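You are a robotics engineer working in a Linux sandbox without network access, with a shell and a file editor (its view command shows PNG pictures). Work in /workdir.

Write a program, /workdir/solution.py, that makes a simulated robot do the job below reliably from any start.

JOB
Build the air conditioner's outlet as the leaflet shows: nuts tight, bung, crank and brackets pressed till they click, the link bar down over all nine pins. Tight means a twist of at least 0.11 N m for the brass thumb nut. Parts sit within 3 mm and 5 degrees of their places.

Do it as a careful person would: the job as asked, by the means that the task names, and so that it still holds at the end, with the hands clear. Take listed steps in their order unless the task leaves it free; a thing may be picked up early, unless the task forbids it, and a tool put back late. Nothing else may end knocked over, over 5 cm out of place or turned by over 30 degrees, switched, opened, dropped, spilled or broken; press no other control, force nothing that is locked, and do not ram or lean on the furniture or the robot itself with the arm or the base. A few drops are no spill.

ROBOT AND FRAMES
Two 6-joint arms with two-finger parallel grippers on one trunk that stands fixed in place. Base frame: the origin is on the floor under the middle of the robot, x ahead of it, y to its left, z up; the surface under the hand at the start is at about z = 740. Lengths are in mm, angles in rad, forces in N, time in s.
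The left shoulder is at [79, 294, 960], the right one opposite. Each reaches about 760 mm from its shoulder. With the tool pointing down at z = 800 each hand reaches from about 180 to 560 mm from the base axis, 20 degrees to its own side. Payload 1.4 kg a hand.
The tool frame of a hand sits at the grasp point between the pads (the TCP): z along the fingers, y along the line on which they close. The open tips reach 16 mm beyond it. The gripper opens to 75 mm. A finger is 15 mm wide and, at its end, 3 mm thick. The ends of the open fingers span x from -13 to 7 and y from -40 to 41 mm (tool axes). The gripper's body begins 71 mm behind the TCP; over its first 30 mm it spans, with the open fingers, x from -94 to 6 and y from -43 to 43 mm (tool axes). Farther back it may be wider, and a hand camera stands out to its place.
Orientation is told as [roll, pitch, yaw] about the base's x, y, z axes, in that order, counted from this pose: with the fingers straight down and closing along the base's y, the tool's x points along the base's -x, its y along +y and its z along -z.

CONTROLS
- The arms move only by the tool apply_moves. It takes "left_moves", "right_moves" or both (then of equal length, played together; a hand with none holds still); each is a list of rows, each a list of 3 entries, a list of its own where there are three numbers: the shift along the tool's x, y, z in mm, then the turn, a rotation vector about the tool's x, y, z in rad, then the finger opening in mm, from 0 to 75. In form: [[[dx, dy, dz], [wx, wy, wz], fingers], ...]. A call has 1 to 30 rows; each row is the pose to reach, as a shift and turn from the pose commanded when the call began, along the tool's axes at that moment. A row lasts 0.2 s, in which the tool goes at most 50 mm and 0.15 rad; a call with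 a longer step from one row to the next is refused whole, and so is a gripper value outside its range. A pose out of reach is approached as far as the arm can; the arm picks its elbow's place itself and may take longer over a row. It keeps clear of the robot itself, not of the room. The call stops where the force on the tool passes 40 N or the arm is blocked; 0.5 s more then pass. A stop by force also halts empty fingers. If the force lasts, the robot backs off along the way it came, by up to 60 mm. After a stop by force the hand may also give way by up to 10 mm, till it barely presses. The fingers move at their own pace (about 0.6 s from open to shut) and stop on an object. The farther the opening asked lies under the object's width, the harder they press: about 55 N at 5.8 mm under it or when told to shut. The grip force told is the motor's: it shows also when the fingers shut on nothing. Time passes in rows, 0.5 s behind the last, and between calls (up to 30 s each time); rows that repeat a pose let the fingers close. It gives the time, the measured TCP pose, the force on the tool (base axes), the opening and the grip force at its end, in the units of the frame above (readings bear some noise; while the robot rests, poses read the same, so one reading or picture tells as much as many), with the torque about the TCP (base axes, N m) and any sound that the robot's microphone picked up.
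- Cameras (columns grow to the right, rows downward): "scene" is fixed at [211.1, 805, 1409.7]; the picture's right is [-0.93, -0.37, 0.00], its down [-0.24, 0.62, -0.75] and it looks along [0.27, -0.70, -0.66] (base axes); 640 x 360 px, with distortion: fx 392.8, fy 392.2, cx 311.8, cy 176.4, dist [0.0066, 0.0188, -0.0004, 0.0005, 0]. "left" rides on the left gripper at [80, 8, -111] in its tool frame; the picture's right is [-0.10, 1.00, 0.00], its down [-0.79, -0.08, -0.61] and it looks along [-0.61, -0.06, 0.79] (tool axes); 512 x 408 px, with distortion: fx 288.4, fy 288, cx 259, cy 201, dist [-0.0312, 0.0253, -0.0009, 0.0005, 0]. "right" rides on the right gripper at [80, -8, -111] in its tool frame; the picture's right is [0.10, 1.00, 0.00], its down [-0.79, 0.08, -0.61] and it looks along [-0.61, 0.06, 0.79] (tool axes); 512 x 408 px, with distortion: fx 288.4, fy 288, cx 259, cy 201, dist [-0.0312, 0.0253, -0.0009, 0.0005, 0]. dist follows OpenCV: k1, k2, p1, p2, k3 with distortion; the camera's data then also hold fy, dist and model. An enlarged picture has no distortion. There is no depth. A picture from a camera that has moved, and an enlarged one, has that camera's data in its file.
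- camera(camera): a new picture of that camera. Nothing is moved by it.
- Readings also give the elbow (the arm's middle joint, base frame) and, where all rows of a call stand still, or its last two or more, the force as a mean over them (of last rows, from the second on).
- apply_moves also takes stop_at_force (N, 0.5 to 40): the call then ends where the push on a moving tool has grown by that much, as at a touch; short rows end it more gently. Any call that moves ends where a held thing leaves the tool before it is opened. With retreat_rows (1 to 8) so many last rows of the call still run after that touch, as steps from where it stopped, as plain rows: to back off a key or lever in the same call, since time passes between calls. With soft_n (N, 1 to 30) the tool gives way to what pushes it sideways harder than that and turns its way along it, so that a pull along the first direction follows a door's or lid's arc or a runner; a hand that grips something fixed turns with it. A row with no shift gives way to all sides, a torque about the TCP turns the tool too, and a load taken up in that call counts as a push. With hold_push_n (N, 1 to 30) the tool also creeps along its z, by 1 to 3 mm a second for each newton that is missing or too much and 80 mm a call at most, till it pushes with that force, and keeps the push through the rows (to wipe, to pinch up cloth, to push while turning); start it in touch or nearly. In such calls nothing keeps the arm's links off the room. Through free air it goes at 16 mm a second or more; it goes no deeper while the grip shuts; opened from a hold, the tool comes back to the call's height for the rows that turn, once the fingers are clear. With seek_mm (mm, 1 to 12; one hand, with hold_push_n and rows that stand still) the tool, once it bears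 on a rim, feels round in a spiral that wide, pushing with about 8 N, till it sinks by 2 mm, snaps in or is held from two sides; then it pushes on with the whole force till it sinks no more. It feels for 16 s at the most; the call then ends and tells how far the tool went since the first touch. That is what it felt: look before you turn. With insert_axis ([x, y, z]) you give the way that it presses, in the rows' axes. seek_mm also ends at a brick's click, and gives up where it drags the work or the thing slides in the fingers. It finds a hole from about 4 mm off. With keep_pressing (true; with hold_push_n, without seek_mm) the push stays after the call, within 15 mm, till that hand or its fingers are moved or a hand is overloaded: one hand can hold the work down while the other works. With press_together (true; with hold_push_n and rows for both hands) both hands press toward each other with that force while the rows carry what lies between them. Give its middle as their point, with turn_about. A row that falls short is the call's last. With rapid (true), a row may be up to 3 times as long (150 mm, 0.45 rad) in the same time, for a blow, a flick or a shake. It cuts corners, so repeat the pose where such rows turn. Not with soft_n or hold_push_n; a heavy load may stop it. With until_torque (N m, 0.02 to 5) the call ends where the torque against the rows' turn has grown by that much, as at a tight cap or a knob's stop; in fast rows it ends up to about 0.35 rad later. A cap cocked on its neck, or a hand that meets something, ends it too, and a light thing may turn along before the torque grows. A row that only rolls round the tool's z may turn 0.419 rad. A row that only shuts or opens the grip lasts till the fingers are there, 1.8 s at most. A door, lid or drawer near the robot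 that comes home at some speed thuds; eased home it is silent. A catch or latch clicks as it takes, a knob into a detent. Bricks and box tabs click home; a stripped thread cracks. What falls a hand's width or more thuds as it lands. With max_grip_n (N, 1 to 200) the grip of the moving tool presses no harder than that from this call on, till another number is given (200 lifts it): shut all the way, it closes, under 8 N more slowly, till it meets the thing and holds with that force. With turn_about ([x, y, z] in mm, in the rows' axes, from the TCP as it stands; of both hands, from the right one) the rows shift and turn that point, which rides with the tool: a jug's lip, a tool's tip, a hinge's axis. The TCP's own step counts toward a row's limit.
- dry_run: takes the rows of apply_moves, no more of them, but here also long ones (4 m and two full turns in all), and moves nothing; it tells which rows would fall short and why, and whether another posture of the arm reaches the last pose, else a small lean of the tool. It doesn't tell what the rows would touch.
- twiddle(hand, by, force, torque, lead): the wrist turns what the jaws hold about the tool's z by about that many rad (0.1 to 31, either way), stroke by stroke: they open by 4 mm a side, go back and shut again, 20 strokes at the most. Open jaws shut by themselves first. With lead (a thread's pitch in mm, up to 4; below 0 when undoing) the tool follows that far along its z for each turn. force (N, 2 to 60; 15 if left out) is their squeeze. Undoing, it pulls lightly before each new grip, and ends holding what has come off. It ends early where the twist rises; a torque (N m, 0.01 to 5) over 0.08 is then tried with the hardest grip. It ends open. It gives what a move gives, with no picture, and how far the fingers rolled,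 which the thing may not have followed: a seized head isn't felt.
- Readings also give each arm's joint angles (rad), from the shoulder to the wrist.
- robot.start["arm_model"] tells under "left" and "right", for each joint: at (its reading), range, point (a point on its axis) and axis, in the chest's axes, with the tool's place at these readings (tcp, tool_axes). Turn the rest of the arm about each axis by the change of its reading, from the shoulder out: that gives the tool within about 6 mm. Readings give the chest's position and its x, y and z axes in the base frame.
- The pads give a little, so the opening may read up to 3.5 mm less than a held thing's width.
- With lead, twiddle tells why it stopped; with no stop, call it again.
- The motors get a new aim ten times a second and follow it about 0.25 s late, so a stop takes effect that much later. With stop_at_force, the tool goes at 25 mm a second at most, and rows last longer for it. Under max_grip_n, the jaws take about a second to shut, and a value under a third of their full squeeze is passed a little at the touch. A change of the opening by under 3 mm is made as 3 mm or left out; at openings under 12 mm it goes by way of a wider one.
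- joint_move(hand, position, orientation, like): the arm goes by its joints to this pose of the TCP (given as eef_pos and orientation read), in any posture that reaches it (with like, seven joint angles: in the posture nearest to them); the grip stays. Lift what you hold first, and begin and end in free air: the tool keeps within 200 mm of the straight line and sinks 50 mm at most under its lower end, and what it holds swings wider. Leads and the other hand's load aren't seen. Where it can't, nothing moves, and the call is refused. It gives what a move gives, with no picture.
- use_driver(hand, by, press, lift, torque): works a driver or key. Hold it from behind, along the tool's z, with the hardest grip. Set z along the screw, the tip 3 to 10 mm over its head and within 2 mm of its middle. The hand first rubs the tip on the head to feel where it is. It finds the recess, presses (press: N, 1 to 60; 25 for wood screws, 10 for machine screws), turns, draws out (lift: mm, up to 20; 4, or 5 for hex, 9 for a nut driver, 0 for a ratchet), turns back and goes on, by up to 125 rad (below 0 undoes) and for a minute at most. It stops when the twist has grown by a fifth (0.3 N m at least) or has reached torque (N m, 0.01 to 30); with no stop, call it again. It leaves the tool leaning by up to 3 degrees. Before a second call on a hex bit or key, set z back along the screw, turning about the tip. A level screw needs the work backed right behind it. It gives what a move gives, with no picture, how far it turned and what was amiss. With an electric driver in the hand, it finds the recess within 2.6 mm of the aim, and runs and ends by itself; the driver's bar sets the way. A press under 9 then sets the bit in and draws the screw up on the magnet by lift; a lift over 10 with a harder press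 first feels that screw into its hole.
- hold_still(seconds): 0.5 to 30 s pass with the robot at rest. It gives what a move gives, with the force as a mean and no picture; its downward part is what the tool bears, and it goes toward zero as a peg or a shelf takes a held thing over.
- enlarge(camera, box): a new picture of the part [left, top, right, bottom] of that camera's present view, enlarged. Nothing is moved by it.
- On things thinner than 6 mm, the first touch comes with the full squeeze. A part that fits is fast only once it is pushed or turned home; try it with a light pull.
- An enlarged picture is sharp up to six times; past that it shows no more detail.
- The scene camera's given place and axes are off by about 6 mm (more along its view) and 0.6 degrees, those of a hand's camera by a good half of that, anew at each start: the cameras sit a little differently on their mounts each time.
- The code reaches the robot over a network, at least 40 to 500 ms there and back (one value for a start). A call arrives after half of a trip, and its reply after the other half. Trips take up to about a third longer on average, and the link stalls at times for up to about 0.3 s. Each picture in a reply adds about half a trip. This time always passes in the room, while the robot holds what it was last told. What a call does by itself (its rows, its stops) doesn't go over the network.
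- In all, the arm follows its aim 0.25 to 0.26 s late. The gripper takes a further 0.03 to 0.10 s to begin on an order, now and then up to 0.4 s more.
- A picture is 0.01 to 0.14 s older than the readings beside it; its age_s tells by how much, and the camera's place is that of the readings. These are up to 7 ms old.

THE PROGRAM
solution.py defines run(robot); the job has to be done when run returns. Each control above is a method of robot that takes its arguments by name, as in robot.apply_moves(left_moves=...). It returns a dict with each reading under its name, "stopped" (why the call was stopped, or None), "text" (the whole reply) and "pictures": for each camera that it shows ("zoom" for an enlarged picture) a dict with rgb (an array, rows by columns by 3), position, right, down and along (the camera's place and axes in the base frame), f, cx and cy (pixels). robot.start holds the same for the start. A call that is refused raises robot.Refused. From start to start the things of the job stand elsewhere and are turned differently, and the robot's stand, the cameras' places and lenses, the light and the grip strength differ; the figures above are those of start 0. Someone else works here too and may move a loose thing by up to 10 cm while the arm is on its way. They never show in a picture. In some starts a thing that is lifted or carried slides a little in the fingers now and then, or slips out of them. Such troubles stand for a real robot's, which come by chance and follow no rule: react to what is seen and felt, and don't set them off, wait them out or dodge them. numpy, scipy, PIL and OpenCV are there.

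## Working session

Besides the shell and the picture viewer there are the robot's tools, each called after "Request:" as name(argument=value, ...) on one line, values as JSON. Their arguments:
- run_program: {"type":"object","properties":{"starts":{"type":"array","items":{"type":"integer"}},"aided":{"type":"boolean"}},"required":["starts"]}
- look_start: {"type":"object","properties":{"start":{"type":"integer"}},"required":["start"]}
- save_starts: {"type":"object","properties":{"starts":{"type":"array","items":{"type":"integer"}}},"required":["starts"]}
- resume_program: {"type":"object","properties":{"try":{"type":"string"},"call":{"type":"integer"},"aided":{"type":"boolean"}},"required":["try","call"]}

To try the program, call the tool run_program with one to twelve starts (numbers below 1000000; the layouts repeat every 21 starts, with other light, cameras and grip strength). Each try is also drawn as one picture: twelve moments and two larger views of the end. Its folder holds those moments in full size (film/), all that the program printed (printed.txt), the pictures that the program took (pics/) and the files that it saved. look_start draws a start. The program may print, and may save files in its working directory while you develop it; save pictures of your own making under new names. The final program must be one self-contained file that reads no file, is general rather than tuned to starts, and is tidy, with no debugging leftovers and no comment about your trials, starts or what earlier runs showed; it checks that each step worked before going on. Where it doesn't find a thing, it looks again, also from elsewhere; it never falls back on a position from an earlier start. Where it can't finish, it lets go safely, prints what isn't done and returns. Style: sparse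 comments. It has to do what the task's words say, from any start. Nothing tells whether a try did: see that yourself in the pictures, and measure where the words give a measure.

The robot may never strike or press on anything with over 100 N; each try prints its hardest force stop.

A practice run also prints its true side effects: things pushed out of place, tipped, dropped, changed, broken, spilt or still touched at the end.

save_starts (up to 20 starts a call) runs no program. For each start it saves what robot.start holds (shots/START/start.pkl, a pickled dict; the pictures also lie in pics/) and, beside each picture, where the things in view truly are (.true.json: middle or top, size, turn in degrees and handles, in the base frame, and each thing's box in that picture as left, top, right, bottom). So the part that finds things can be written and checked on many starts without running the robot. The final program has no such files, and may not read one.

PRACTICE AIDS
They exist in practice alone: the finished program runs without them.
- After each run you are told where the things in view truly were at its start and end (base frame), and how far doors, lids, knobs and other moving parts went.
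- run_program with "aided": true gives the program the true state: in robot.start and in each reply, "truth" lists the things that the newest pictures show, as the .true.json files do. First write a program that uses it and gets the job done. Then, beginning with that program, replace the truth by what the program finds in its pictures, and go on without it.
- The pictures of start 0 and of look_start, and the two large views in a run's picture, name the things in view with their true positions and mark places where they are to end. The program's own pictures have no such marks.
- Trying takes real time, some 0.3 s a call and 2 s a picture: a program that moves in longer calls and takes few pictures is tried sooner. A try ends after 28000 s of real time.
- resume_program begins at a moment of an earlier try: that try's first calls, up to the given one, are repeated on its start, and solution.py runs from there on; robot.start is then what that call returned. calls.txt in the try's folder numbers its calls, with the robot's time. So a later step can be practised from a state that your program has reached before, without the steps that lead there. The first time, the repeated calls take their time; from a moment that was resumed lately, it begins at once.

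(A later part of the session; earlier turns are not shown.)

```bash
cd /workdir && sed -n 400,760p src/job.py
```

```text
    def put_down(self, arm, leg, home, spare_seats):
        """Leaves the held part in a safe place, or else on what lies under it."""
        for refuge in self.planner.refuges(arm, leg, home, spare_seats):
            with contextlib.suppress(Trouble):
                return self.leave(arm, refuge)
            if not arm.held:
                return
        relief, T = self.planner.relief(), arm.pose()
        height = min(relief.over(apply(T @ arm.held.T, arm.held.kind.shape.points), 0), relief.room(T[None], arm.width)[0])
        arm.line(raised(T, -max(height, 0)), 4, 3)
        self.release(arm, leg.first_clear)

    def carry(self, thing, leg, spare_seats):
        """One pick and place; a part that sticks half way in is not lifted but pressed again."""
        arm, home = self.use(leg.hand), self.planner.home(thing)
        x, y, z = (thing.T - self.planner.world(leg.site))[:3, 3]
        sticks = thing.kind in CLICKING and leg.site.anchor is self.scene.base and math.hypot(x, y) < 3 and z < leg.site.entry - 2.5
        try:
            self.grasp(arm, thing, leg)
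            if sticks:
                self.press(arm)
                self.release(arm, leg.first_clear)
            else:
                self.lift(arm, leg)
                self.leave(arm, leg)
        except Trouble:
            self.planner.shun(leg)
            if arm.held:
                self.put_down(arm, leg, home, spare_seats)
            raise

    def drag(self, thing):
        """Sets a fingertip on the thing and draws it over the table, if there is a way to."""
        plan = self.planner.pull(thing, self.planner.shifts(thing))
        if plan is None:
            return False
        hand, opening, T, stroke = plan
        arm, touch = self.use(hand), inv(thing.T) @ T
        arm.fingers(opening)
        self.travel(arm, raised(T, 25))
        for rise in (10, 3):
            self.scene.see(arm.look(surroundings(thing.kind, thing.T, 15), 4), thing)
            self.hover(arm, raised(thing.T @ touch, rise))
        T = raised(thing.T @ touch, -6)
        if arm.line(T, 2, 4):
            arm.line(pose(stroke) @ T, 3, 4)
        arm.line(raised(arm.pose(), 30), 5, 2)
        self.lost[thing.kind].append(thing.middle() + stroke / 2)
        self.scene.forget(thing)
        return True

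    def slide(self, far):
        """Takes hold of the base and slides it that much nearer, if there is a way to."""
        base, plan = self.scene.base, self.planner.haul(far)
        if plan is None:
            return False
        hand, G, width = plan
        arm, opening = self.use(hand), self.planner.opening(base, base.T @ G, width)
        arm.fingers(opening)
        self.travel(arm, raised(base.T @ G, 45))
        for rise in (18, 0):
            if not self.sight(arm, base):
                raise Trouble('the base does not lie as it did')
            self.hover(arm, raised(base.T @ G, rise))
        self.hit(arm, base.T @ G)
        arm.fingers(0, max_grip_n=200)
        goal = T = shift(-far) @ base.T @ G
        for _ in range(3 * (abs(arm.width - width) < 4)):
            if not arm.line(T, 3, 4) or gap(goal, arm.pose())[0] < 2.5:
                break
            T = shift(*np.clip(goal - arm.pose(), -8, 8)[:2, 3]) @ T
        if abs(arm.width - width) < 4:
            self.belief.put(base, shift(*(arm.pose() - base.T @ G)[:2, 3]) @ base.T, (5, 5, 0.2, 0.05, 0.05, 3))
        arm.line(arm.pose(), 3, 3)
        arm.fingers(opening, 2)
        arm.line(raised(arm.pose(), 45), 6, 2)
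        self.sight(arm, base)
        for other in self.scene.all(RACK) + self.scene.loose(BAR) + self.scene.loose(LOUVRE):
            self.scene.forget(other)
        self.survey()
        return True

    def make_room(self):
        """The base is best moved while it is still bare; the rack that it pushes along must stay near its place."""
        nearest = max((rack.T[0, 3] + RACK.high[1] + BASE.high[1] - 40 for rack in self.scene.all(RACK)), default=0)
        for spare in (32, 0, 0, 0):
            try:
                far = min(self.planner.late_shortfall(spare) + 8, self.scene.base.T[0, 3] - nearest)
                if far <= 8 or not self.slide(far):
                    return
            except Trouble as trouble:
                print('again:', trouble)

    def way_out(self, thing, goal, spare_seats):
        """Where no usual grip serves: the leg of a rougher one, or None once the base or the part has been drawn nearer."""
        far = self.planner.shortfall(thing, goal)
        if far and self.slide(far + 8):
            return None
        leg = thing.kind in SMALL and self.planner.rough_leg(thing)
        if not leg and self.drag(thing):
            return None
        leg = leg or self.planner.leg(thing, goal, spare_seats, give=6.0)
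        if leg is None:
            raise Trouble('no grip reaches the %s and its place' % thing.kind.name)
        return leg

    # ------------------------------------------------------------ nuts

    def tighten(self, nut, seat):
        """Runs the nut down in light strokes, then draws it tight."""
        base = self.scene.base
        plan = self.planner.stroke(nut, apply(base.T @ seat, (0, 0, NUT_GRIP)))
        if plan is None:
            raise Trouble('there is no room to turn the nut')
        hand, pitch, pad, first, last = plan
        arm, height = self.use(hand), (nut.seat - seat)[2, 3]

        def stud():
            return (base.T @ seat)[:2, 3]

        def grip(yaw, at, lower=0.0):
            return aimed((*at, TABLE + seat[2, 3] + height + NUT_GRIP - lower), yaw, pitch) @ pose(-pad)

        def sweep(a, b, step):
            return np.linspace(a, b, math.ceil(abs(a - b) / step) + 1)[1:]

        def sight():
            nonlocal height
            if not self.sight(arm, base):
                raise Trouble('the base does not lie as it did')
            sits = self.read_seat(arm, nut, raised(seat, height))
            self.belief.forget(nut)
            if sits is not None:
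                height = (sits - seat)[2, 3]
            nut.seat = raised(seat, height)

        def let_go():
            arm.fingers(NUT_OPENING, 2)
            arm.line(raised(arm.pose(), 30), 8, 2)

        def seize(around):
            """Shuts the fingers lightly on the nut; they come down anew unless they are around it already."""
            for _ in range(3):
                if not around:
                    self.travel(arm, raised(grip(first, stud()), 25), NUT_OPENING)
                    sight()
                self.hover(arm, grip(first, stud()), 5)
                sight()
                if gap(arm.pose(), grip(first, stud()))[0] < 5:
                    self.hit(arm, grip(first, stud()))
                    if arm.fingers(0, max_grip_n=20) and 16.3 < arm.width < 20.5:
                        return
                let_go()
                around = False
            raise Trouble('the fingers did not close on the nut')

        def swung(since):
            return abs(wrap(heading(base.T) - since)) > 2.5 * DEG

        def wrench(yaws, at):
            """Turns on with the hardest grip, leaning on the nut to hold the base; says whether the twist has risen enough."""
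            def leaning(yaw, push):
                q = joints(hand, arm.aim(grip(yaw, at)))
                torque = push * arm.leverage(q, vec(*at, TABLE + seat[2, 3]))
                return forward(hand, q + torque * (1 / STIFFNESS + self.belief.flex(hand)))

            before = heading(base.T)
            arm.fingers(0, max_grip_n=200)
            arm.play([leaning(yaws[0], push) for push in np.linspace(2, LEAN, 8)])
            arm.play([leaning(yaw, LEAN) for yaw in yaws], until_torque=TIGHT)
            tight = 'torque grew' in arm.reply['text'] or arm.reply[hand + '_ft_torque'][2] > 1.7 * TIGHT
            arm.line(arm.pose(), 3, 3)
            let_go()
            self.sight(arm, base)
            return tight or swung(before)

        at, drift, facing, spans = None, np.zeros(2), heading(base.T), []
        for _ in range(int(3600 / (first - last)) + 8):
            seize(at is not None)
            if at is not None:
                # A stroke that dragged the base is steered the other way next time; one that swung it met a snug nut.
                drift = np.clip(drift + 0.6 * (stud() - at), -3, 3)
                spans = spans or list(WRENCHES) * bool(swung(facing) and height < SNUG_AT)
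            at, facing, now = stud(), heading(base.T), first
            if not spans:
                free = arm.play([arm.aim(grip(yaw, at - drift * (first - yaw) / (first - last), (first - yaw) / 360))
                                 for yaw in sweep(first, last, 7)], until_torque=TIGHT / 2)
                now = first - wrap(first - heading(arm.pose() @ DOWN) / DEG - 90, 360) - 90
                height -= (first - now) / 360
                spans = list(WRENCHES) * bool(not free and height < SNUG_AT)
            if spans and (now == first or now - spans[0] > last):
                nut.fast, at = wrench(sweep(now + 1.5, max(now - spans.pop(0), last), 1.5), at), None
                if nut.fast:
                    return
            else:
                arm.fingers(NUT_OPENING)
                arm.play([arm.aim(grip(yaw, stud())) for yaw in sweep(now, first, 7.5)])
        raise Trouble('the nut does not come tight')

    # ------------------------------------------------------------ steps

    def occupant(self, task):
        return next((t for t in self.scene.all(task.kind) if t.seat is not None and gap(t.seat, task.seat)[0] < 12), None)

    def done(self, task):
        thing = self.occupant(task)
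        return thing is not None and (thing.fast or task.kind not in CLICKING + (NUT,))

    def target(self, task):
        """The task's seat; the crank's follows the motor, which has some play on its studs."""
        motor = self.occupant(TASKS[1])
        if task.kind is CRANK and motor:
            self.settle(nearest_hand(motor.middle()), motor, motor.seat, motor.seat)
            return shift(*motor.seat[:2, 3], task.seat[2, 3])
        return task.seat

    def settle(self, hand, thing, guess, seat, trusting=False):
        """Measures a part on the base, and counts it as fitted or as loose; one that doesn't show may be trusted to sit."""
        thing.seat = guess
        sits = self.measure(hand, thing, guess, seat)
        sure = thing.fast or thing.kind is MOTOR and any(nut.fast for nut in self.scene.all(NUT)) or trusting and sits is None
        if not sure and (sits is None or thing.kind in CLICKING or not in_place(thing.kind, sits, seat)):
            thing.seat, thing.lodged = None, sits is not None
            self.belief.put(thing, self.scene.base.T @ (guess if sits is None else sits), (1, 1, 1, 1, 1, 2), on=self.scene.base)
            raise Trouble('the %s does not sit in its place' % thing.kind.name)
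        thing.seat = guess if sits is None else sits
        self.belief.forget(thing)

    def choose(self, kind, goal):
        """The loose part to take next, and a hand to look at it: one that lies on the base or will be hidden behind it goes first."""
        options = []
        for thing in self.scene.loose(kind):
            leg = self.planner.leg(thing, goal, detours=False)
            far = gap(thing.T, self.planner.world(goal))[0]
            in_way = any(t.kind is BASE and inside > -10 for t, inside in self.scene.beneath(thing.middle()))
            p, base = thing.middle(), self.scene.base.T
            behind = p[0] > base[0, 3] and abs(apply(inv(base), p)[0]) < BASE.high[0]
            hand = leg.hand if leg else nearest_hand(p)
            options.append(((leg.cost if leg else 50) + far / 500 - 200 * in_way - 100 * behind, thing, hand))
        return min(options, key=lambda o: o[0])[1:]

    def fit(self, task):
        """Brings the task's part into its place; says False if the vanes must be seen to first."""
        kind, thing, troubles = task.kind, None, 0
        goal = Site(self.target(task), self.scene.base, task.entry, 0)
        spare = [t.seat for t in TASKS if t.kind is kind and t is not task and not self.occupant(t)]
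        self.planner.shunned.clear()
        for _ in range(24):
            try:
                if kind is NUT and self.occupant(task):
                    self.tighten(self.occupant(task), task.seat)
                if self.done(task) or troubles > 8:
                    break
                if kind is VANE:
                    self.uncover()
                if thing not in self.scene.things:
                    self.search(kind)
                    if not self.scene.loose(kind):
                        raise Trouble('no %s is to be seen' % kind.name)
                    thing, hand = self.choose(kind, goal)
                self.inspect(thing, hand)
                leg = self.planner.leg(thing, goal, spare) or self.way_out(thing, goal, spare)
                if leg is None:
                    continue
                hand = leg.hand
                self.carry(thing, leg, spare)
                if leg.site is goal:
                    self.settle(hand, thing, raised(goal.T @ leg.onto, LEFT_AT[NUT] * (kind is NUT)), task.seat)
            except Trouble as trouble:
                print('again:', trouble)
                troubles += 1
                if thing and thing not in self.scene.things:
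                    self.lost[kind].append(vec(*thing.middle()[:2], TABLE))
                    thing = None
                if kind is BAR and not (thing and thing.lodged) and not self.recheck(VANE):
                    return False
        if not self.done(task):
            raise Trouble('the %s could not be fitted' % kind.name)
        if all(self.occupant(t) for t in TASKS if t.kind is kind):
            for other in self.scene.loose(kind):
                self.scene.forget(other)
        return True

    def recheck(self, kind):
        """Parts that only stand in their holes may have been turned or lifted since; says whether all still sit."""
        tasks = [t for t in TASKS if t.kind is kind]
        for task in tasks:
            thing = self.occupant(task)
            try:
                self.settle(self.busy[0], thing, thing.seat, task.seat)
            except Trouble as trouble:
                print('again:', trouble)
        return all(map(self.done, tasks))

    def uncover(self):
        """No vane is lifted while the link bar lies on them: it goes back on its rack first."""
        for bar in [t for t in self.scene.standing() if t.kind is BAR and t.middle()[2] > TABLE + 55]:
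            bar.seat, bar.lodged = None, True
            self.belief.put(bar, bar.T, (2, 2, 2, 1, 1, 1), on=self.scene.base)
            self.inspect(bar, nearest_hand(bar.middle()))
            sites = self.planner.sites(self.planner.relief(bar), BAR, bar.T, ())
            legs = [leg for leg in (self.planner.leg(bar, site, detours=False, give=1.5) for site in sites) if leg]
            if not legs:
                raise Trouble('the link bar cannot be taken off')
            self.carry(bar, min(legs, key=lambda leg: leg.cost), ())

    def turn_back(self, vane, task):
        """Turns a vane straight while its pin stays in the link bar."""
        goal = Site(task.seat, self.scene.base, task.entry, 0)
        leg = self.planner.leg(vane, goal, detours=False)
        if leg is None:
            raise Trouble('no grip reaches the vane')
        arm = self.use(leg.hand)
        self.grasp(arm, vane, leg)
        arm.line(self.planner.world(goal) @ inv(vane.T), 1.5, 6)
        self.release(arm, leg.last_clear)

    def align(self, trusting):
        """Says whether each vane's pin is in the link bar, and turns back the vanes that have been swung."""
        for task in [t for t in TASKS if t.kind is VANE]:
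            vane = self.occupant(task)
            for _ in range(3):
                try:
                    if vane.seat is None:
                        self.turn_back(vane, task)
                    self.settle(self.busy[0], vane, task.seat, task.seat, trusting)
                    break
                except Trouble as trouble:
                    print('again:', trouble)
                    if not vane.lodged or gap(vane.T @ VANE_PIN, self.scene.base.T @ task.seat @ VANE_PIN)[0] > 5.5:
                        break
            if not self.done(task):
                return False
        return True

    def assemble(self):
        """Takes the steps that are open; says whether the earlier ones have held."""
        for task in (t for t in TASKS if not self.done(t)):
            bar = task.kind is BAR
            if bar and not self.recheck(VANE) or not self.fit(task) or bar and not self.align(False):
                return False
        return self.recheck(BAR) and self.align(True)

    def run(self):
        try:
            self.use(None)
            self.survey(True)
            self.make_room()
            any(self.assemble() for _ in range(6))
        except (Trouble, self.refused) as trouble:
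            print('stopped:', trouble)
        for task in TASKS:
            if not self.done(task):
                print('not done:', task.kind.name)
        self.use(None)


def run(robot):
    Job(robot).run()
```

```bash
cd /workdir && cat src/dbg.py src/e2.py; cat /tmp/pic.py; cat dev.py; cat mk.sh build.sh
```

```text
# ---- debug
import time as _time, traceback as _tb, pickle as _pk
np.set_printoptions(precision=1,suppress=True,linewidth=200)
_OUT=open('out.txt','w'); _N=dict(pic=0,t=0,call=0,job=None); _print=print
def say(*a): _print('%4.0f c%d'%(_N['t'],_N['call']),*a,file=_OUT,flush=True)
def print(*a): say('PRINT',*a); _print(*a)
def _p(T): return '%s y%.0f t%.0f'%(T[:3,3],heading(T)/DEG,tilt(T)/DEG)
def _wrap(cls,name,before=None,after=None):
    f=getattr(cls,name)
    def g(*a,**k):
        if before: before(*a,**k)
        r=f(*a,**k)
        if after: after(r,*a,**k)
        return r
    setattr(cls,name,g)
def _note(r,arm,reply):
    _N['t']=reply['time']; _N['call']+=reply is not arm.robot.start
    ex=[l[:150] for l in reply['text'].split('\n') if not l.startswith(('left_','right_','chest','time','left joints','right joints','stops so far','picture','Picture')) and reply is not arm.robot.start]
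    if ex or _N.get('press'): say('    !',arm.hand[0],'F',arm.force,'M',np.array(reply[arm.hand+'_ft_torque']).round(2).tolist(),'z%.1f'%arm.pose()[2,3],'w',arm.width,*ex)
_wrap(Arm,'note',None,_note)
class _TimeUp(BaseException): pass
def _look(v,arm,*a,**k):
    _N['pic']+=1; _N['call']+=1; v.n=_N['pic']; v.items=[]
    if v.n>_N.get('limit',900): raise _TimeUp()
_FITS=[]
_wrap(Arm,'look',None,_look)
def _snap(v):
    im=(255*(v.raw[:,:,::-1]/255.)**.75).astype(np.uint8)
    for uv,good in v.items:
        for p in uv[::2]: cv2.circle(im,tuple(np.round(p*8).astype(int)),5,(0,255,0) if good else (0,0,255),-1,cv2.LINE_AA,3)
    cv2.putText(im,str(v.n),(4,400),0,.6,(0,255,255),1); cv2.imwrite('v%03d.jpg'%v.n,im,[cv2.IMWRITE_JPEG_QUALITY,80])
def _see(f,S,v,t,least=.55,slip=None):
    if _N.get('quiet') or least==0: return
    T=v.T@inv(S.belief.mount(v.hand))@t.T if t.held else t.T
    _C=inv(v.T); _FITS.append(dict(n=v.n,kind=t.kind.name,held=t.held,C=_C@(v.T@inv(S.belief.mount(v.hand))@f.T if t.held else f.T),cam=v.T,mount=S.belief.mount(v.hand),hand=v.hand,opening=v.opening,score=f.score,amount=f.amount,good=f.good,
        screens=[(next((k.name for k in KINDS if k.shape is s),'beam'),_C@To) for s,To in (() if t.held else S.screens(v,t,T))]))
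    v.items.append((edge_points(t.kind.shape,v,T,screens=() if t.held else S.screens(v,t,T))[1],f.good)); _snap(v)
    say('    v%d'%v.n,'held' if t.held else 'see',t.kind.name,'%.2f/%d s%.0f'%(f.score,f.amount,f.surprise),f.update[2]/MM_DEG,'' if f.good else 'BAD')
_wrap(Scene,'see',None,_see)
def _study(r,S,V):
    _N['quiet']=0
    for t in S.things: say('  thing',t.kind.name,_p(t.T),'w%.2f'%t.worth)
_wrap(Scene,'study',lambda *a:_N.update(quiet=1),_study)
_wrap(Scene,'examine',None,lambda r,S,v,t:say('  examine',t.kind.name,r,_p(t.T),'w%.2f'%t.worth))
_wrap(Scene,'forget',lambda S,t:say('  forget',t.kind.name,_p(t.T)))
_wrap(Belief,'match_fingers',None,lambda r,B,h,V:say('fingers',h,r,B.x[B.part(h,B.MOUNT)]/MM_DEG))
_wrap(Job,'fit',lambda J,t:say('FIT',t.kind.name,t.seat[:3,3],'cpu%.0f'%_time.process_time()),lambda r,J,t:say('FITTED',t.kind.name,'base',_p(J.scene.base.T)))
_wrap(Job,'carry',lambda J,t,l,*_:say(' carry',t.kind.name,l.hand,'w%.1f cost%.1f'%(l.width,l.cost),'from',_p(t.T@l.G),'to',_p(J.planner.world(l.site)@l.onto@l.G),l.site.anchor.kind.name if l.site.anchor else 'table'))
_wrap(Job,'place',lambda J,a,s,o:say(' place w',a.width,a.reply[a.hand+'_grip_force']),lambda r,J,a,s,o:say(' placed F',a.force))
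_wrap(Job,'release',lambda J,a,c:say('   release w',a.width))
_wrap(Job,'lift',None,lambda r,J,a,l:say(' picked inhand',log(a.held.T@l.G)/MM_DEG))
_wrap(Scene,'sort_out',lambda S,v,t:say(' sort_out',_p(t.T)),lambda r,S,v,t:say(' sorted',r,_p(t.T),(S.worths.reshape(-1,25)[:,np.argsort(sorted(range(-120,121,10),key=abs))]*100).astype(int).tolist()))
_wrap(Job,'turn_back',lambda *a:say(' turn_back'))
_wrap(Job,'align',lambda *a:say('ALIGN'),lambda r,*a:say('ALIGNED',r))
_wrap(Arm,'trim',lambda a:say('      trim',(a.spun(a.read,a.ahead-a.lead)-a.sent)[:3,3],'%.1f'%(gap(a.read,a.sent)[1]/DEG)))
_wrap(Job,'read_seat',None,lambda r,J,a,t,g:say(' measure',t.kind.name,*([None] if r is None else (r[:3,3],Rotation.from_matrix(r[:3,:3]).as_euler('zyx',True)[::-1])),'ray',unit(apply(inv(J.scene.base.T)@a.pose(),(80,0,-111))-g[:3,3])*10,'base',J.scene.base.T[:2,3],'%.1f'%(heading(J.scene.base.T)/DEG)))
_wrap(Planner,'stroke',None,lambda r,*a:say(' stroke',r))
_wrap(Arm,'press',lambda *a:_N.update(press=1),lambda *a:_N.update(press=0))
_wrap(Job,'put_down',lambda *a:say(' put_back'))
_wrap(Planner,'refuges',None,lambda r,P,*a:say(' refuges',[(_p(P.world(l.site)),l.site.entry,round(l.cost,1)) for l in r]))
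_wrap(Planner,'haul',None,lambda r,P,far:say(' haul',far,r and (r[0],_p(P.scene.base.T@r[1]),r[2])))
_wrap(Job,'slide',lambda *a:_N.update(press=1),lambda *a:_N.update(press=0))
_wrap(Job,'survey',lambda *a:_N.update(press=0))
_wrap(Job,'watch',None,lambda r,J,a,an,g,*_:say('     at',(a.pose()@a.held.T-g)[:3,3],Rotation.from_matrix((a.pose()@a.held.T@inv(g))[:3,:3]).as_rotvec()/DEG,'F',a.force))
_misfit=misfit
def misfit(k,T,g):
    r=_misfit(k,T,g); say('   misfit',np.array(r)); return r
_play=Arm.play
def _pl(a,poses,opening=None,**how):
    r=_play(a,poses,opening,**how)
    if 'until_torque' in how: say('   turn',how,r,len(poses),'F',a.force,'M',a.reply[a.hand+'_ft_torque'],'w',a.width,a.reply[a.hand+'_grip_force'],'yaw%.0f'%(heading(a.pose()@DOWN)/DEG))
    return r
Arm.play=_pl
def run(robot):
    J=_N['job']=Job(robot)
    only=ONLY(robot.start) if 'ONLY' in globals() else None
    if only and isinstance(only[0],str): EXPERIMENT(J,only[0]); only=only[1:]
    if only:
        keep=[id(z) for i in only for z in STEPS[i][1]]; fit0=J.fit; J.fit=lambda t: fit0(t) if id(t.seat) in keep else True; rc=J.recheck; J.recheck=lambda k: rc(k) if {4,5,6}<=set(only) else True; al=J.align; J.align=lambda k: al(k) if {4,5,6}<=set(only) else True
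    try: J.run()
    except _TimeUp: print('TIME UP')
    except Exception: say(_tb.format_exc()); _print(_tb.format_exc()[-300:])
    _pk.dump(_FITS,open('fits.pkl','wb')); say('scales',J.belief.x[84:]*100)
    say('END cpu%.0f'%_time.process_time())
_leg=Planner.leg
_wrap(Planner,'shortfall',lambda *a:_N.update(nodump=1),lambda r,*a:(say(' shortfall',r),_N.update(nodump=0)))
_wrap(Planner,'pull',None,lambda r,P,t,m:say(' pull',t.kind.name,len(m),r and (r[0],r[1],_p(r[2]),r[3])))
_wrap(Job,'drag',lambda *a:_N.update(press=1),lambda *a:_N.update(press=0))
_wrap(Job,'search',lambda J,k:J.scene.missing(k) and say(' search',k.name),None)
def _lg(P,thing,goal,spare=(),detours=True,give=0):
    r=_leg(P,thing,goal,spare,detours,give)
    if r is None and detours and not _N.get('nodump'): _pk.dump((P.belief.x,[(t.kind.name,t.T,t.seat,t is thing) for t in P.scene.things],P.scene.bare,P.scene.strange,P.scene.outline,goal.T),open('nogrip%d.pkl'%_N['call'],'wb'))
    return r
Planner.leg=_lg

def EXPERIMENT(J,mode):
    _N['limit']=330
    rng=np.random.default_rng(int(abs(J.arms['left'].read[0,3])*10))
    choose0=J.choose
    def choose(kind,goal):
        L=[t for t in J.scene.loose(kind) if t.T[2,2]<.9]
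        return (L[0],nearest_hand(L[0].middle())) if L and kind is VANE else choose0(kind,goal)
    J.choose=choose
    def lie():
        J.use(None); J.survey(True); J.make_room()
        if 'B' in mode:
            for task in [t for t in TASKS if t.kind is BRACKET]:
                try: J.fit(task)
                except Trouble as e: print('GAVE UP',e)
        for task in [t for t in TASKS if t.kind is VANE][:3]:
            try:
                goal=Site(task.seat,J.scene.base,task.entry,0)
                t,hand=choose0(VANE,goal); J.inspect(t,hand); leg=J.planner.leg(t,goal); arm=J.use(leg.hand); p0=t.middle(); J.grasp(arm,t,leg); J.lift(arm,leg)
                rel=J.planner.relief(); best=None
                for _ in range(3000):
                    p=p0+rng.normal(size=3)*(70,70,0); fl=float(rel.height[rel.cells(p)])
                    if fl>TABLE+16 or J.scene.inside(p)<70: continue
                    T=shift(*p[:2],fl+3)@rot_z(rng.uniform(0,6.3))@VANE.set_down(rot_y(rng.choice([-1,1])*35*DEG))
                    if rel.height[rel.cells(p+level(np.vstack([circle(r,16) for r in (15,30,45)]),0))].max()>fl+(16 if 'R' in mode else 1): continue
                    A=(T@inv(t.T))[None]
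                    if J.planner.reach(arm.hand,A)[0]>.1 and rel.room(A,30,1)[0]>0 and A[0,2,2]<-.6 and J.planner.allowed(arm.hand,A,30)[0]: best=A[0]; break
                J.travel(arm,raised(best,30)); J.go(arm,best,8,2); J.release(arm,12); J.scene.forget(t); J.lost[VANE].append(vec(*p[:2],TABLE)); say('LAID',p,fl)
                J.search(VANE); say('FOUND',[_p(t.T) for t in J.scene.loose(VANE) if t.T[2,2]<.9])
                J.fit(task)
            except Trouble as e: print('GAVE UP',e)
        J.use(None)
    J.run=lie
import glob,re,sys,os
def raw(run,n):
    f=sorted(glob.glob(f'/workdir/runs/{run}/pics/*.png'),key=lambda p:int(os.path.basename(p).split('_')[0]))
    return f[n+2]
if __name__=='__main__': print(*[raw(sys.argv[1],int(n)) for n in sys.argv[2:]])
import pickle,sys,glob,json,os
from mont import mont
for _f in ['kin','see']+[m for m in ['parts','belief','scene','plan'] if os.path.exists(f'/workdir/src/{m}.py')]: exec(open(f'/workdir/src/{_f}.py').read())
np.set_printoptions(precision=2,suppress=True,linewidth=170)
def campose(P): return pose(P['position'], Rotation.from_matrix(np.array([P['right'],P['down'],P['along']]).T).as_matrix())
def load(run):
    L=pickle.load(open(f'/workdir/runs/{run}/log.pkl','rb'))
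    for e in L: e['view']=View(e['pic'],campose(e['pic']))
    return L
def draw(view,items,k=2,outline=False,gain=1.0,crop=None):
    im=view.raw[:,:,::-1]
    if gain!=1: im=(255*(im/255.)**(1/gain)).astype(np.uint8)
    im=cv2.resize(im,None,fx=k,fy=k,interpolation=cv2.INTER_CUBIC)
    for i,(s,T) in enumerate(items):
        _,uv,n,_,c=edge_points(s,view,T,outline)
        for p in uv: cv2.circle(im,tuple(np.round(((p+.5)*k-.5)*8).astype(int)),6,[(0,0,255),(0,255,0),(255,0,255),(0,255,255)][i%4],-1,cv2.LINE_AA,3)
    if crop is not None: im=im[int(crop[1]*k):int(crop[3]*k),int(crop[0]*k):int(crop[2]*k)]
    return im
def grid(view,box=None,k=3,step=10,gain=1.0):
    if box is None: box=(0,0,view.w,view.h)
    im=view.raw[box[1]:box[3],box[0]:box[2],::-1]
    if gain!=1: im=(255*(im/255.)**(1/gain)).astype(np.uint8)
    im=cv2.resize(im,None,fx=k,fy=k,interpolation=cv2.INTER_CUBIC)
    for x in range(-(-box[0]//step)*step,box[2],step):
        for y in range(-(-box[1]//step)*step,box[3],step):
            p=(int((x-box[0]+.5)*k),int((y-box[1]+.5)*k)); big=x%(5*step)==0 and y%(5*step)==0
            cv2.circle(im,p,2 if big else 1,(0,0,255),-1)
            if big: cv2.putText(im,f'{x},{y}',(p[0]+3,p[1]-3),0,0.4,(0,255,255),1)
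    return im
def ortho(view,T,x0,x1,y0,y1,k=4,step=10,gain=1.0):
    xs,ys=np.meshgrid(np.arange(x0,x1,1/k),np.arange(y1,y0,-1/k))
    im=sample(view.raw,view.project(apply(T,np.stack([xs,ys,0*xs],-1))))[:,:,::-1].copy()
    if gain!=1: im=(255*(im/255.)**(1/gain)).astype(np.uint8)
    for x in range(-(-x0//step)*step,x1,step):
        for y in range(-(-y0//step)*step,y1,step):
            p=(int((x-x0)*k),int((y1-y)*k)); big=x%(5*step)==0 and y%(5*step)==0
            cv2.circle(im,p,2 if big else 1,(0,0,255),-1)
            if big: cv2.putText(im,f'{x},{y}',(p[0]+3,p[1]-3),0,0.4,(0,200,255),1)
    return im
def gripmask(L):
    for h in SIDE:
        V=[e for e in L if e['hand']==h and e['pic'].get('dist') is not None]
        if not V: continue
        a=np.array([e['view'].img.max(2) for e in V]); m=(np.percentile(a,85,axis=0)<85).astype(np.uint8)
        m=cv2.morphologyEx(m,cv2.MORPH_OPEN,np.ones((3,3))); m=cv2.morphologyEx(m,cv2.MORPH_CLOSE,np.ones((9,9)))
        m=cv2.dilate(m,np.ones((9,9))); v0=V[0]['view']
        for e in L:
            if e['hand']!=h: continue
            v=e['view']; uv=np.stack(np.meshgrid(np.arange(v.w),np.arange(v.h)),-1)
            v.blocked=sample(m*255,(uv-v.c)/v.f*v0.f+v0.c)>100
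def refine(make,par,groups,free=None,reaches=(6,4,3,2,2),dark=0,outline=False,sig=2.0,verbose=True,psig=None,tone=None):
    """groups: list of [views, T]; refines the shape's numbers and all T together"""
    free=list(par) if free is None else free; p0=dict(par); par=dict(par); m=len(free)
    for reach in reaches:
        S=make(**par); dP=[]
        for n in free:
            E=make(**{**par,n:par[n]+1e-3}).edges
            dP.append((E[S.of,:3]+S.at[:,None]*(E[S.of,3:6]-E[S.of,:3])-S.points)/1e-3)
        dP=np.stack(dP,2); N=m+6*len(groups); rows=[]
        for gi,(views,T) in enumerate(groups):
            for v in views:
                k,uv,n,ln,c=edge_points(S,v,T,outline)
                if not len(k): continue
                d,g=edge_search(v.img if tone is None else tone(v),uv,n,reach,np.where(S.rim[k],1 if dark<=0 else -1,dark*c))
                C=inv(v.T)@T; X=apply(C,S.points[k]); a=n*v.f/X[:,2:]
                a=np.column_stack([a,-(a*X[:,:2]).sum(1)/X[:,2]])@C[:3,:3]
                rows.append((gi,np.column_stack([np.einsum('ij,ijk->ik',a,dP[k]),a,np.cross(S.points[k],a)]),d,np.minimum(ln/6,1)*g*g/(g*g+9)))
        x=np.zeros(N); ps=vec(10,10,10,.1,.1,.1) if psig is None else np.array(psig)
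        for spread in (.6*reach,.4*reach,.3*reach,.3*reach):
            H=np.diag(np.r_[np.full(m,1/sig**2),np.tile(1/ps**2,len(groups))]); b=np.zeros(N); b[:m]=[(p0[n]-par[n])/sig**2 for n in free]; rs=[]
            for gi,J,d,w0 in rows:
                ix=np.r_[:m,m+6*gi:m+6*gi+6]; r=d-J@x[ix]; w=w0/(1+(r/spread)**2)**2/max(spread,.7)**2
                H[np.ix_(ix,ix)]+=J.T@(J*w[:,None]); b[ix]+=J.T@(w*d); rs.append(np.abs(r)[w0>.1*w0.max()])
            x=np.linalg.solve(H,b)
        for i,n in enumerate(free): par[n]+=x[i]
        for gi,g in enumerate(groups): g[1]=g[1]@exp(x[m+6*gi:m+6*gi+6])
    sd=np.sqrt(np.diag(np.linalg.inv(H)))
    if verbose: print('med res %.2f'%np.median(np.concatenate(rs)),' '.join(f'{n}={par[n]:.2f}({sd[i]:.2f})' for i,n in enumerate(free)))
    return par
#!/bin/bash
# ./mk.sh "{start:[steps]}"  -> debug build
python - "$1" <<'P'
import pickle,sys
only=eval(sys.argv[1] or '{}')
tab=[(pickle.load(open(f'/workdir/shots/{s%21}/start.pkl','rb')),v) for s,v in only.items()]
tab=[(st['left_eef_pos']+st['right_eef_pos'],v) for st,v in tab]
src=''.join(open(f'/workdir/src/{f}.py').read() for f in ('kin see parts belief arm scene plan job dbg '+__import__('os').environ.get('X','')).split())
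if tab: src+=f"\ndef ONLY(st):\n    d,v=min(((np.abs(np.array(p)-(list(st['left_eef_pos'])+list(st['right_eef_pos']))).max(),v) for p,v in {tab}),key=lambda x:x[0])\n    return v if d<12 else None\n"
open('/workdir/solution.py','w').write(src)
P
python -m pyflakes solution.py 2>/dev/null; python -c "import ast;ast.parse(open('/workdir/solution.py').read())"
#!/bin/bash
cd /workdir/src; cat $(for f in "$@"; do echo $f.py; done) > ../solution.py
```

```bash
cd /workdir && cat src/belief.py; grep -n "search\|examine\|PRINT\|forget" runs/036_start104/out.txt | tail -70 | cut -c1-220
```

```text
# ---------------------------------------------------------------- where the hands and things truly are

LINK_MASS = (1.0, 1.0, 0.4, 0.35, 0.9)
LINK_CENTRE = ((0, 0, 132), (-50, 0, 120), (0, 0, 60), (0, 0, 20), (15, 0, 70))
JOINT_AXIS = (2, 1, 1, 1, 0, 2)


def joint_lines(hand, q):
    F = frames(hand, q)
    return F, np.array([f[:3, 3] for f in F[:6]]), np.array([f[:3, k] for f, k in zip(F, JOINT_AXIS)])


def weight_torque(hand, q):
    F, points, axes = joint_lines(hand, q)
    torque = np.zeros(6)
    for i, (mass, centre) in enumerate(zip(LINK_MASS, LINK_CENTRE)):
        arm = apply(F[i + 1], centre) - points[:i + 2]
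        torque[:i + 2] += 9.81e-3 * mass * (arm[:, 0] * axes[:i + 2, 1] - arm[:, 1] * axes[:i + 2, 0])
    return torque


def about(point, x):
    """A small motion x, given in the room's axes about point."""
    return pose(point) @ exp(x) @ pose(-point)


def carried(R, origin, p):
    """How p moves with a small motion that is given in the axes R about origin."""
    return np.block([[R, np.cross(R.T, p - origin).T], [np.zeros((3, 3)), R]])


class Belief:
    """One Kalman filter over the joints' errors, the camera mounts and the poses of the things.

    A joint's error is an offset, a sag under weight, a once-a-turn ripple and a local rest that
    fades as the arm moves on; the arm's foot may be off as well."""

    SIZE = 42
    LOCAL, ROOT, MOUNT = slice(24, 30), slice(30, 36), slice(36, 42)
    LOCAL_SPREAD, KEEP = vec(0.08, 0.07, 0.09, 0.15, 0.15, 0.15) * DEG, vec(0.88, 0.96, 0.97, 0.96, 0.93, 0.93)
    MEAN = np.concatenate([vec(0, 0.4, -0.3, 1, 0, 0) * DEG, vec(0, 0.02, 0.1, 0.3, 0.75, 0.2) * DEG, np.zeros(18),
                           vec(0, 0, 0.5, 0, -0.65, 0) * MM_DEG, np.zeros(6)])
    SPREAD = np.concatenate([vec(0.35, 0.2, 0.2, 2, 1.3, 2.3) * DEG, vec(0, 0.02, 0.03, 0.08, 0.2, 0.8) * DEG,
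                             np.full(12, 0.12 * DEG), LOCAL_SPREAD, vec(12, 10, 2, 0.15, 0.15, 0.3) * MM_DEG,
                             vec(3.5, 2.5, 4, 0.3, 0.3, 0.3) * MM_DEG])

    def __init__(self, start):
        self.told = {hand: inv(read_pose(hand, start)) @ camera_pose(start['pictures'][hand]) for hand in SIDE}
        self.first = {hand: i * self.SIZE for i, hand in enumerate(SIDE)}
        self.x = np.concatenate([self.MEAN, self.MEAN, np.zeros(len(SMALL))])
        self.P = np.diag(np.concatenate([self.SPREAD, self.SPREAD, np.full(len(SMALL), 0.01)]) ** 2)
        self.q = {hand: read_joints(hand, start) for hand in SIDE}
        self.things = []
        for hand, q in self.q.items():
            T = forward(hand, q)
            J = self.hand_motion(hand, q, T[:3, 3])[:3]
            J[:, self.part(hand, self.MOUNT)] = 0
            S, noise = J @ self.P @ J.T, np.eye(3) * 4.0 ** 2
            self.learn(J, S + noise, T[:3, 3] - (T @ self.error(hand, q))[:3, 3], 0)

    def part(self, hand, which=slice(0, SIZE)):
        return slice(self.first[hand] + which.start, self.first[hand] + which.stop)

    def fade(self, hand, q):
        return math.exp(-np.linalg.norm(q - self.q[hand]) / 0.6)

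    def terms(self, hand, q):
        return np.array([np.ones(6), weight_torque(hand, q), np.sin(q), np.cos(q), np.full(6, self.fade(hand, q))])

    def flex(self, hand):
        """How far the links bend about each joint, per N m."""
        return np.maximum(self.x[self.part(hand, slice(6, 12))], 0)

    def error(self, hand, q):
        """The true tool pose in the axes of the pose that is read."""
        x = self.x[self.part(hand)]
        dq = (self.terms(hand, q) * x[:30].reshape(5, 6)).sum(0)
        return inv(forward(hand, q)) @ about(root(hand), x[self.ROOT]) @ forward(hand, q + dq)

    def mount(self, hand):
        return exp(self.x[self.part(hand, self.MOUNT)]) @ self.told[hand]

    def camera(self, view):
        return view.read @ self.error(view.hand, view.q) @ self.mount(view.hand)

    def move_to(self, hand, q):
        keep = self.fade(hand, q) * self.KEEP
        k = self.part(hand, self.LOCAL)
        self.x[k] *= keep
        self.P[k] *= keep[:, None]
        self.P[:, k] *= keep
        self.P[k, k] += np.diag(self.LOCAL_SPREAD ** 2) * (1 - keep ** 2)
        self.q[hand] = q

    def slot(self, thing):
        i = len(self.x) + 6 * self.things.index(thing)
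        return slice(i, i + 6)

    def put(self, thing, T, spread, axes=None, on=None):
        """Forgets what was known of the thing's pose; with on, the new one is known from that thing's."""
        if thing not in self.things:
            self.things.append(thing)
            self.P = np.pad(self.P, (0, 6))
        k, F = self.slot(thing), np.eye(len(self.P))
        F[k] = 0
        if on:
            F[k, self.slot(on)] = carried(np.eye(3), on.T[:3, 3], T[:3, 3])
        self.P = F @ self.P @ F.T
        thing.T = T
        self.loosen(thing, spread, axes=axes)

    def forget(self, thing):
        if thing in self.things:
            self.P = np.delete(np.delete(self.P, self.slot(thing), 0), self.slot(thing), 1)
            self.things.remove(thing)

    @contextlib.contextmanager
    def trial(self):
        """What is learnt meanwhile is forgotten afterwards."""
        x, P, things, poses = self.x.copy(), self.P.copy(), list(self.things), [t.T for t in self.things]
        try:
            yield
        finally:
            self.x, self.P, self.things = x, P, things
            for thing, T in zip(things, poses):
                thing.T = T

    def loosen(self, thing, spread, origin=None, axes=None):
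        k = self.slot(thing)
        p = thing.T[:3, 3]
        J = carried(np.eye(3) if axes is None else axes[:3, :3], p if origin is None else origin, p)
        self.P[k, k] += J @ np.diag((np.asarray(spread) * MM_DEG) ** 2) @ J.T

    def reframe(self, thing, hand, q, tool, taken):
        """A held thing's pose is kept in the tool's axes, any other in the room's."""
        self.move_to(hand, q)
        world = thing.T if taken else tool @ thing.T
        J = self.hand_motion(hand, q, world[:3, 3])
        J[:, self.part(hand, self.MOUNT)] = 0
        k, R = self.slot(thing), np.kron(np.eye(2), tool[:3, :3])
        F = np.eye(len(self.P))
        F[k] = R.T @ (F[k] - J) if taken else R @ F[k] + J
        self.P = F @ self.P @ F.T
        thing.T, thing.held = (inv(tool) @ world if taken else world), taken
        self.rescale(thing.kind)

    def rescale(self, kind):
        """How large a small part seems depends on how it is lit and what lies behind it."""
        if kind in SMALL:
            k = 2 * self.SIZE + SMALL.index(kind)
            self.x[k] = self.P[k] = self.P[:, k] = 0
            self.P[k, k] = (0.015 if kind is VANE else 0.01) ** 2

    def hand_motion(self, hand, q, p):
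        """How a point p that rides with the camera moves as each unknown changes."""
        F, points, axes = joint_lines(hand, q)
        joint = np.vstack([np.cross(axes, p - points).T, axes.T])
        J = np.zeros((6, len(self.P)))
        J[:, self.part(hand)] = np.hstack([joint * t for t in self.terms(hand, q)] +
                                          [carried(np.eye(3), root(hand), p), carried(F[6][:3, :3], F[6][:3, 3], p)])
        return J

    def learn(self, J, S, motion, cov):
        K = self.P @ J.T @ np.linalg.inv(S)
        step = K @ motion
        self.P -= K @ (S - cov) @ K.T
        self.P = (self.P + self.P.T) / 2
        self.x += step[:len(self.x)]
        for thing in self.things:
            thing.T = about(thing.T[:3, 3], step[self.slot(thing)]) @ thing.T

    def match(self, view, thing, screens=()):
        """Fits the thing in the picture; the result goes to accept if it is good."""
        if thing.held:
            view.T = self.mount(view.hand)
            J = np.zeros((6, len(self.P)))
            J[:, self.part(view.hand, self.MOUNT)] = -carried(np.eye(3), np.zeros(3), thing.T[:3, 3])
        else:
            view.T = self.camera(view)
            J = -self.hand_motion(view.hand, view.q, thing.T[:3, 3])
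        J[:, self.slot(thing)] = np.eye(6)
        T, ray = thing.T, thing.middle() - view.T[:3, 3]
        if thing.kind in SMALL:
            scale = 2 * self.SIZE + SMALL.index(thing.kind)
            T, J[:3, scale] = pose(ray * self.x[scale]) @ T, ray
        S = J @ self.P @ J.T + np.diag((thing.kind.blur * MM_DEG) ** 2)
        S[:3, :3] += np.outer(ray, ray) * thing.kind.scale_blur ** 2
        pivot = pose(R=thing.T[:3, :3].T)
        tint = None if view.colours is None else view.colours == thing.kind.colour
        found = locate(thing.kind.shape, view, T, S, pivot, tint, dark=thing.kind.dark, screens=screens)
        found.update = J, S, log(inv(T @ pivot) @ found.T @ pivot), found.cov
        found.surprise = found.update[2] @ np.linalg.solve(S, found.update[2])
        view.T = self.camera(view)
        return found

    def accept(self, view, found):
        self.learn(*found.update)
        view.T = self.camera(view)

    def fit_fingers(self, hand, views, deeper):
        """The fingers' worst fit in these pictures, if the camera is first thought to sit that much deeper."""
        J, scores = np.zeros((6, len(self.P))), []
        k = self.part(hand, self.MOUNT)
        J[:, k] = -np.eye(6)
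        self.x[k][:3] += deeper * self.told[hand][:3, 2]
        for view in views:
            tips = Shape([s for s in finger_solids(view.opening) if s[0][0, 2] > -40], step=1.5)
            tips.keep((tips.points[:, 2] > -28) & (np.abs(tips.points[:, 2] + 11.4) > 0.05))
            view.T = self.mount(hand)
            view.blocked[:] = False
            S = J @ self.P @ J.T + np.diag((0.08 * MM_DEG) ** 2)
            found = locate(tips, view, np.eye(4), S, np.eye(4), dark=1, outline=True)
            self.learn(J, S, log(found.T), found.cov)
            scores.append(found.score)
        return min(scores)

    def match_fingers(self, hand, views):
        """Finds the camera's true mount from the fingers in its pictures."""
        scores = {}
        for deeper in (6, 0, 12, -6):
            if max(scores.values(), default=0) < 0.8:
                with self.trial():
                    scores[deeper] = self.fit_fingers(hand, views, deeper)
        best = max(scores, key=scores.get)
        return scores[best] > 0.55 and self.fit_fingers(hand, views, best) > 0
57: 125 c55   examine bung True [ 602.5 -223.1  748.7] y-31 t90 w1.44
78: 190 c77   examine bung True [489.3 -73.4 752.7] y33 t90 w1.49
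101: 247 c103   examine bung True [350.7 -82.8 740. ] y0 t0 w1.51
149: 310 c145   examine motor True [ 470.1 -315.4  740. ] y84 t0 w1.42
186: 359 c172   examine nut True [ 320.8 -114.8  740. ] y-0 t0 w1.38
341: 746 c354   examine nut True [ 372.2 -242.9  739.9] y-0 t0 w1.47
476:1092 c510   examine crank True [245.1 -15.2 746.7] y-152 t90 w1.44
498:1141 c535   examine crank True [ 428.  -185.2  755.1] y-89 t0 w1.43
547:1203 c576   examine vane True [620.4 290.5 740. ] y-4 t0 w1.39
585:1254 c605   examine vane True [412.2 363.4 745. ] y-90 t0 w1.20
631:1305 c638   examine vane True [305.1 318.6 740. ] y-96 t0 w1.04
672:1358 c670   examine vane True [317.4 510.6 740. ] y-88 t0 w1.32
708:1406 c699   examine vane True [630.  490.3 740. ] y-89 t0 w1.30
746:1452 c726   examine vane True [485.9 325.2 740. ] y91 t0 w1.16
787:1511 c759   examine vane True [418.5 482.1 740. ] y76 t0 w1.34
828:1567 c791   examine vane True [683. 421. 740.] y-12 t0 w1.41
1064:1810 c939   examine bracket True [641.4  -5.6 746. ] y117 t90 w1.23
1076:1841 c954 PRINT again: the fingers did not close on the bracket
1080:1846 c958   examine bracket True [629.   -7.6 746.1] y155 t90 w1.14
1100:1881 c973   forget bracket [628.9  -7.9 746. ] y36 t90
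1101:1881 c973  search bracket
1107:1889 c979   examine bracket True [634.5 -78.9 745.9] y157 t90 w1.41
1128:1953 c1004   examine bracket True [506.   59.5 749.8] y-110 t90 w0.00
1154:2019 c1037   examine bracket True [456.6 387.3 755. ] y120 t0 w1.48
1204:2089 c1080   examine bracket True [ 612.2 -179.5  746.2] y-135 t89 w0.00
1228:2161 c1106   examine bracket True [ 431.1 -172.8  761. ] y157 t90 w1.49
1267:2240 c1144   forget bracket [480.2 -99.1 800.9] y-91 t0
1268:2242 c1145 PRINT again: the bracket has slipped out of the fingers
1269:2242 c1145  search bracket
1322:2336 c1194 PRINT again: no bracket is to be seen
1323:2336 c1194  search bracket
1377:2436 c1244 PRINT again: no bracket is to be seen
1378:2436 c1244  search bracket
1436:2544 c1298   examine bracket False [227.4 507.3 775. ] y-1 t0 w0.00
1439:2553 c1301   forget bracket [227.4 507.3 775. ] y-1 t0
1440:2553 c1301   forget bracket [227.4 507.3 775. ] y-1 t0
1441:2553 c1301 PRINT again: the bracket is not where it seemed to be
1442:2553 c1301  search bracket
1453:2581 c1314   examine bracket False [382.3 747.5 759. ] y84 t67 w0.00
1456:2588 c1317   examine bracket False [380.6 743.3 779. ] y-115 t33 w1.00
1459:2597 c1321   examine bracket False [380.6 743.3 779. ] y-115 t33 w0.00
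1462:2604 c1325   examine bracket False [380.6 743.3 779. ] y-115 t33 w0.00
1463:2604 c1325   forget bracket [380.6 743.3 779. ] y-115 t33
1464:2604 c1325 PRINT again: the bracket is not where it seemed to be
1465:2604 c1325  search bracket
1473:2631 c1337   examine bracket False [338.5 654.7 753.8] y87 t83 w0.00
1477:2638 c1340   examine bracket False [338.5 654.7 753.8] y87 t83 w0.00
1480:2646 c1343   examine bracket False [338.5 654.7 753.8] y87 t83 w0.00
1484:2655 c1346   examine bracket False [338.5 654.7 753.8] y87 t83 w0.00
1485:2655 c1346   forget bracket [338.5 654.7 753.8] y87 t83
1486:2655 c1346 PRINT again: the bracket is not where it seemed to be
1487:2655 c1346  search bracket
1491:2670 c1352   examine bracket False [684.6 730.8 758.6] y105 t87 w0.00
1494:2677 c1356   examine bracket False [684.6 730.8 758.6] y105 t87 w0.00
1497:2684 c1360   examine bracket False [684.6 730.8 758.6] y105 t87 w0.00
1500:2690 c1364   examine bracket False [684.6 730.8 758.6] y105 t87 w0.00
1501:2690 c1364   forget bracket [684.6 730.8 758.6] y105 t87
1502:2690 c1364 PRINT again: the bracket is not where it seemed to be
1503:2690 c1364  search bracket
1554:2810 c1421   examine bracket False [227.5 624.3 755. ] y178 t90 w0.00
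1556:2818 c1424   forget bracket [227.5 624.3 755. ] y178 t90
1557:2818 c1424   forget bracket [227.5 624.3 755. ] y178 t90
1558:2818 c1424 PRINT again: the bracket is not where it seemed to be
1559:2818 c1424  search bracket
1606:2918 c1474 PRINT again: no bracket is to be seen
1607:2918 c1474 PRINT stopped: the bracket could not be fitted
1608:2918 c1474 PRINT not done: bracket
1609:2918 c1474 PRINT not done: louvre
```

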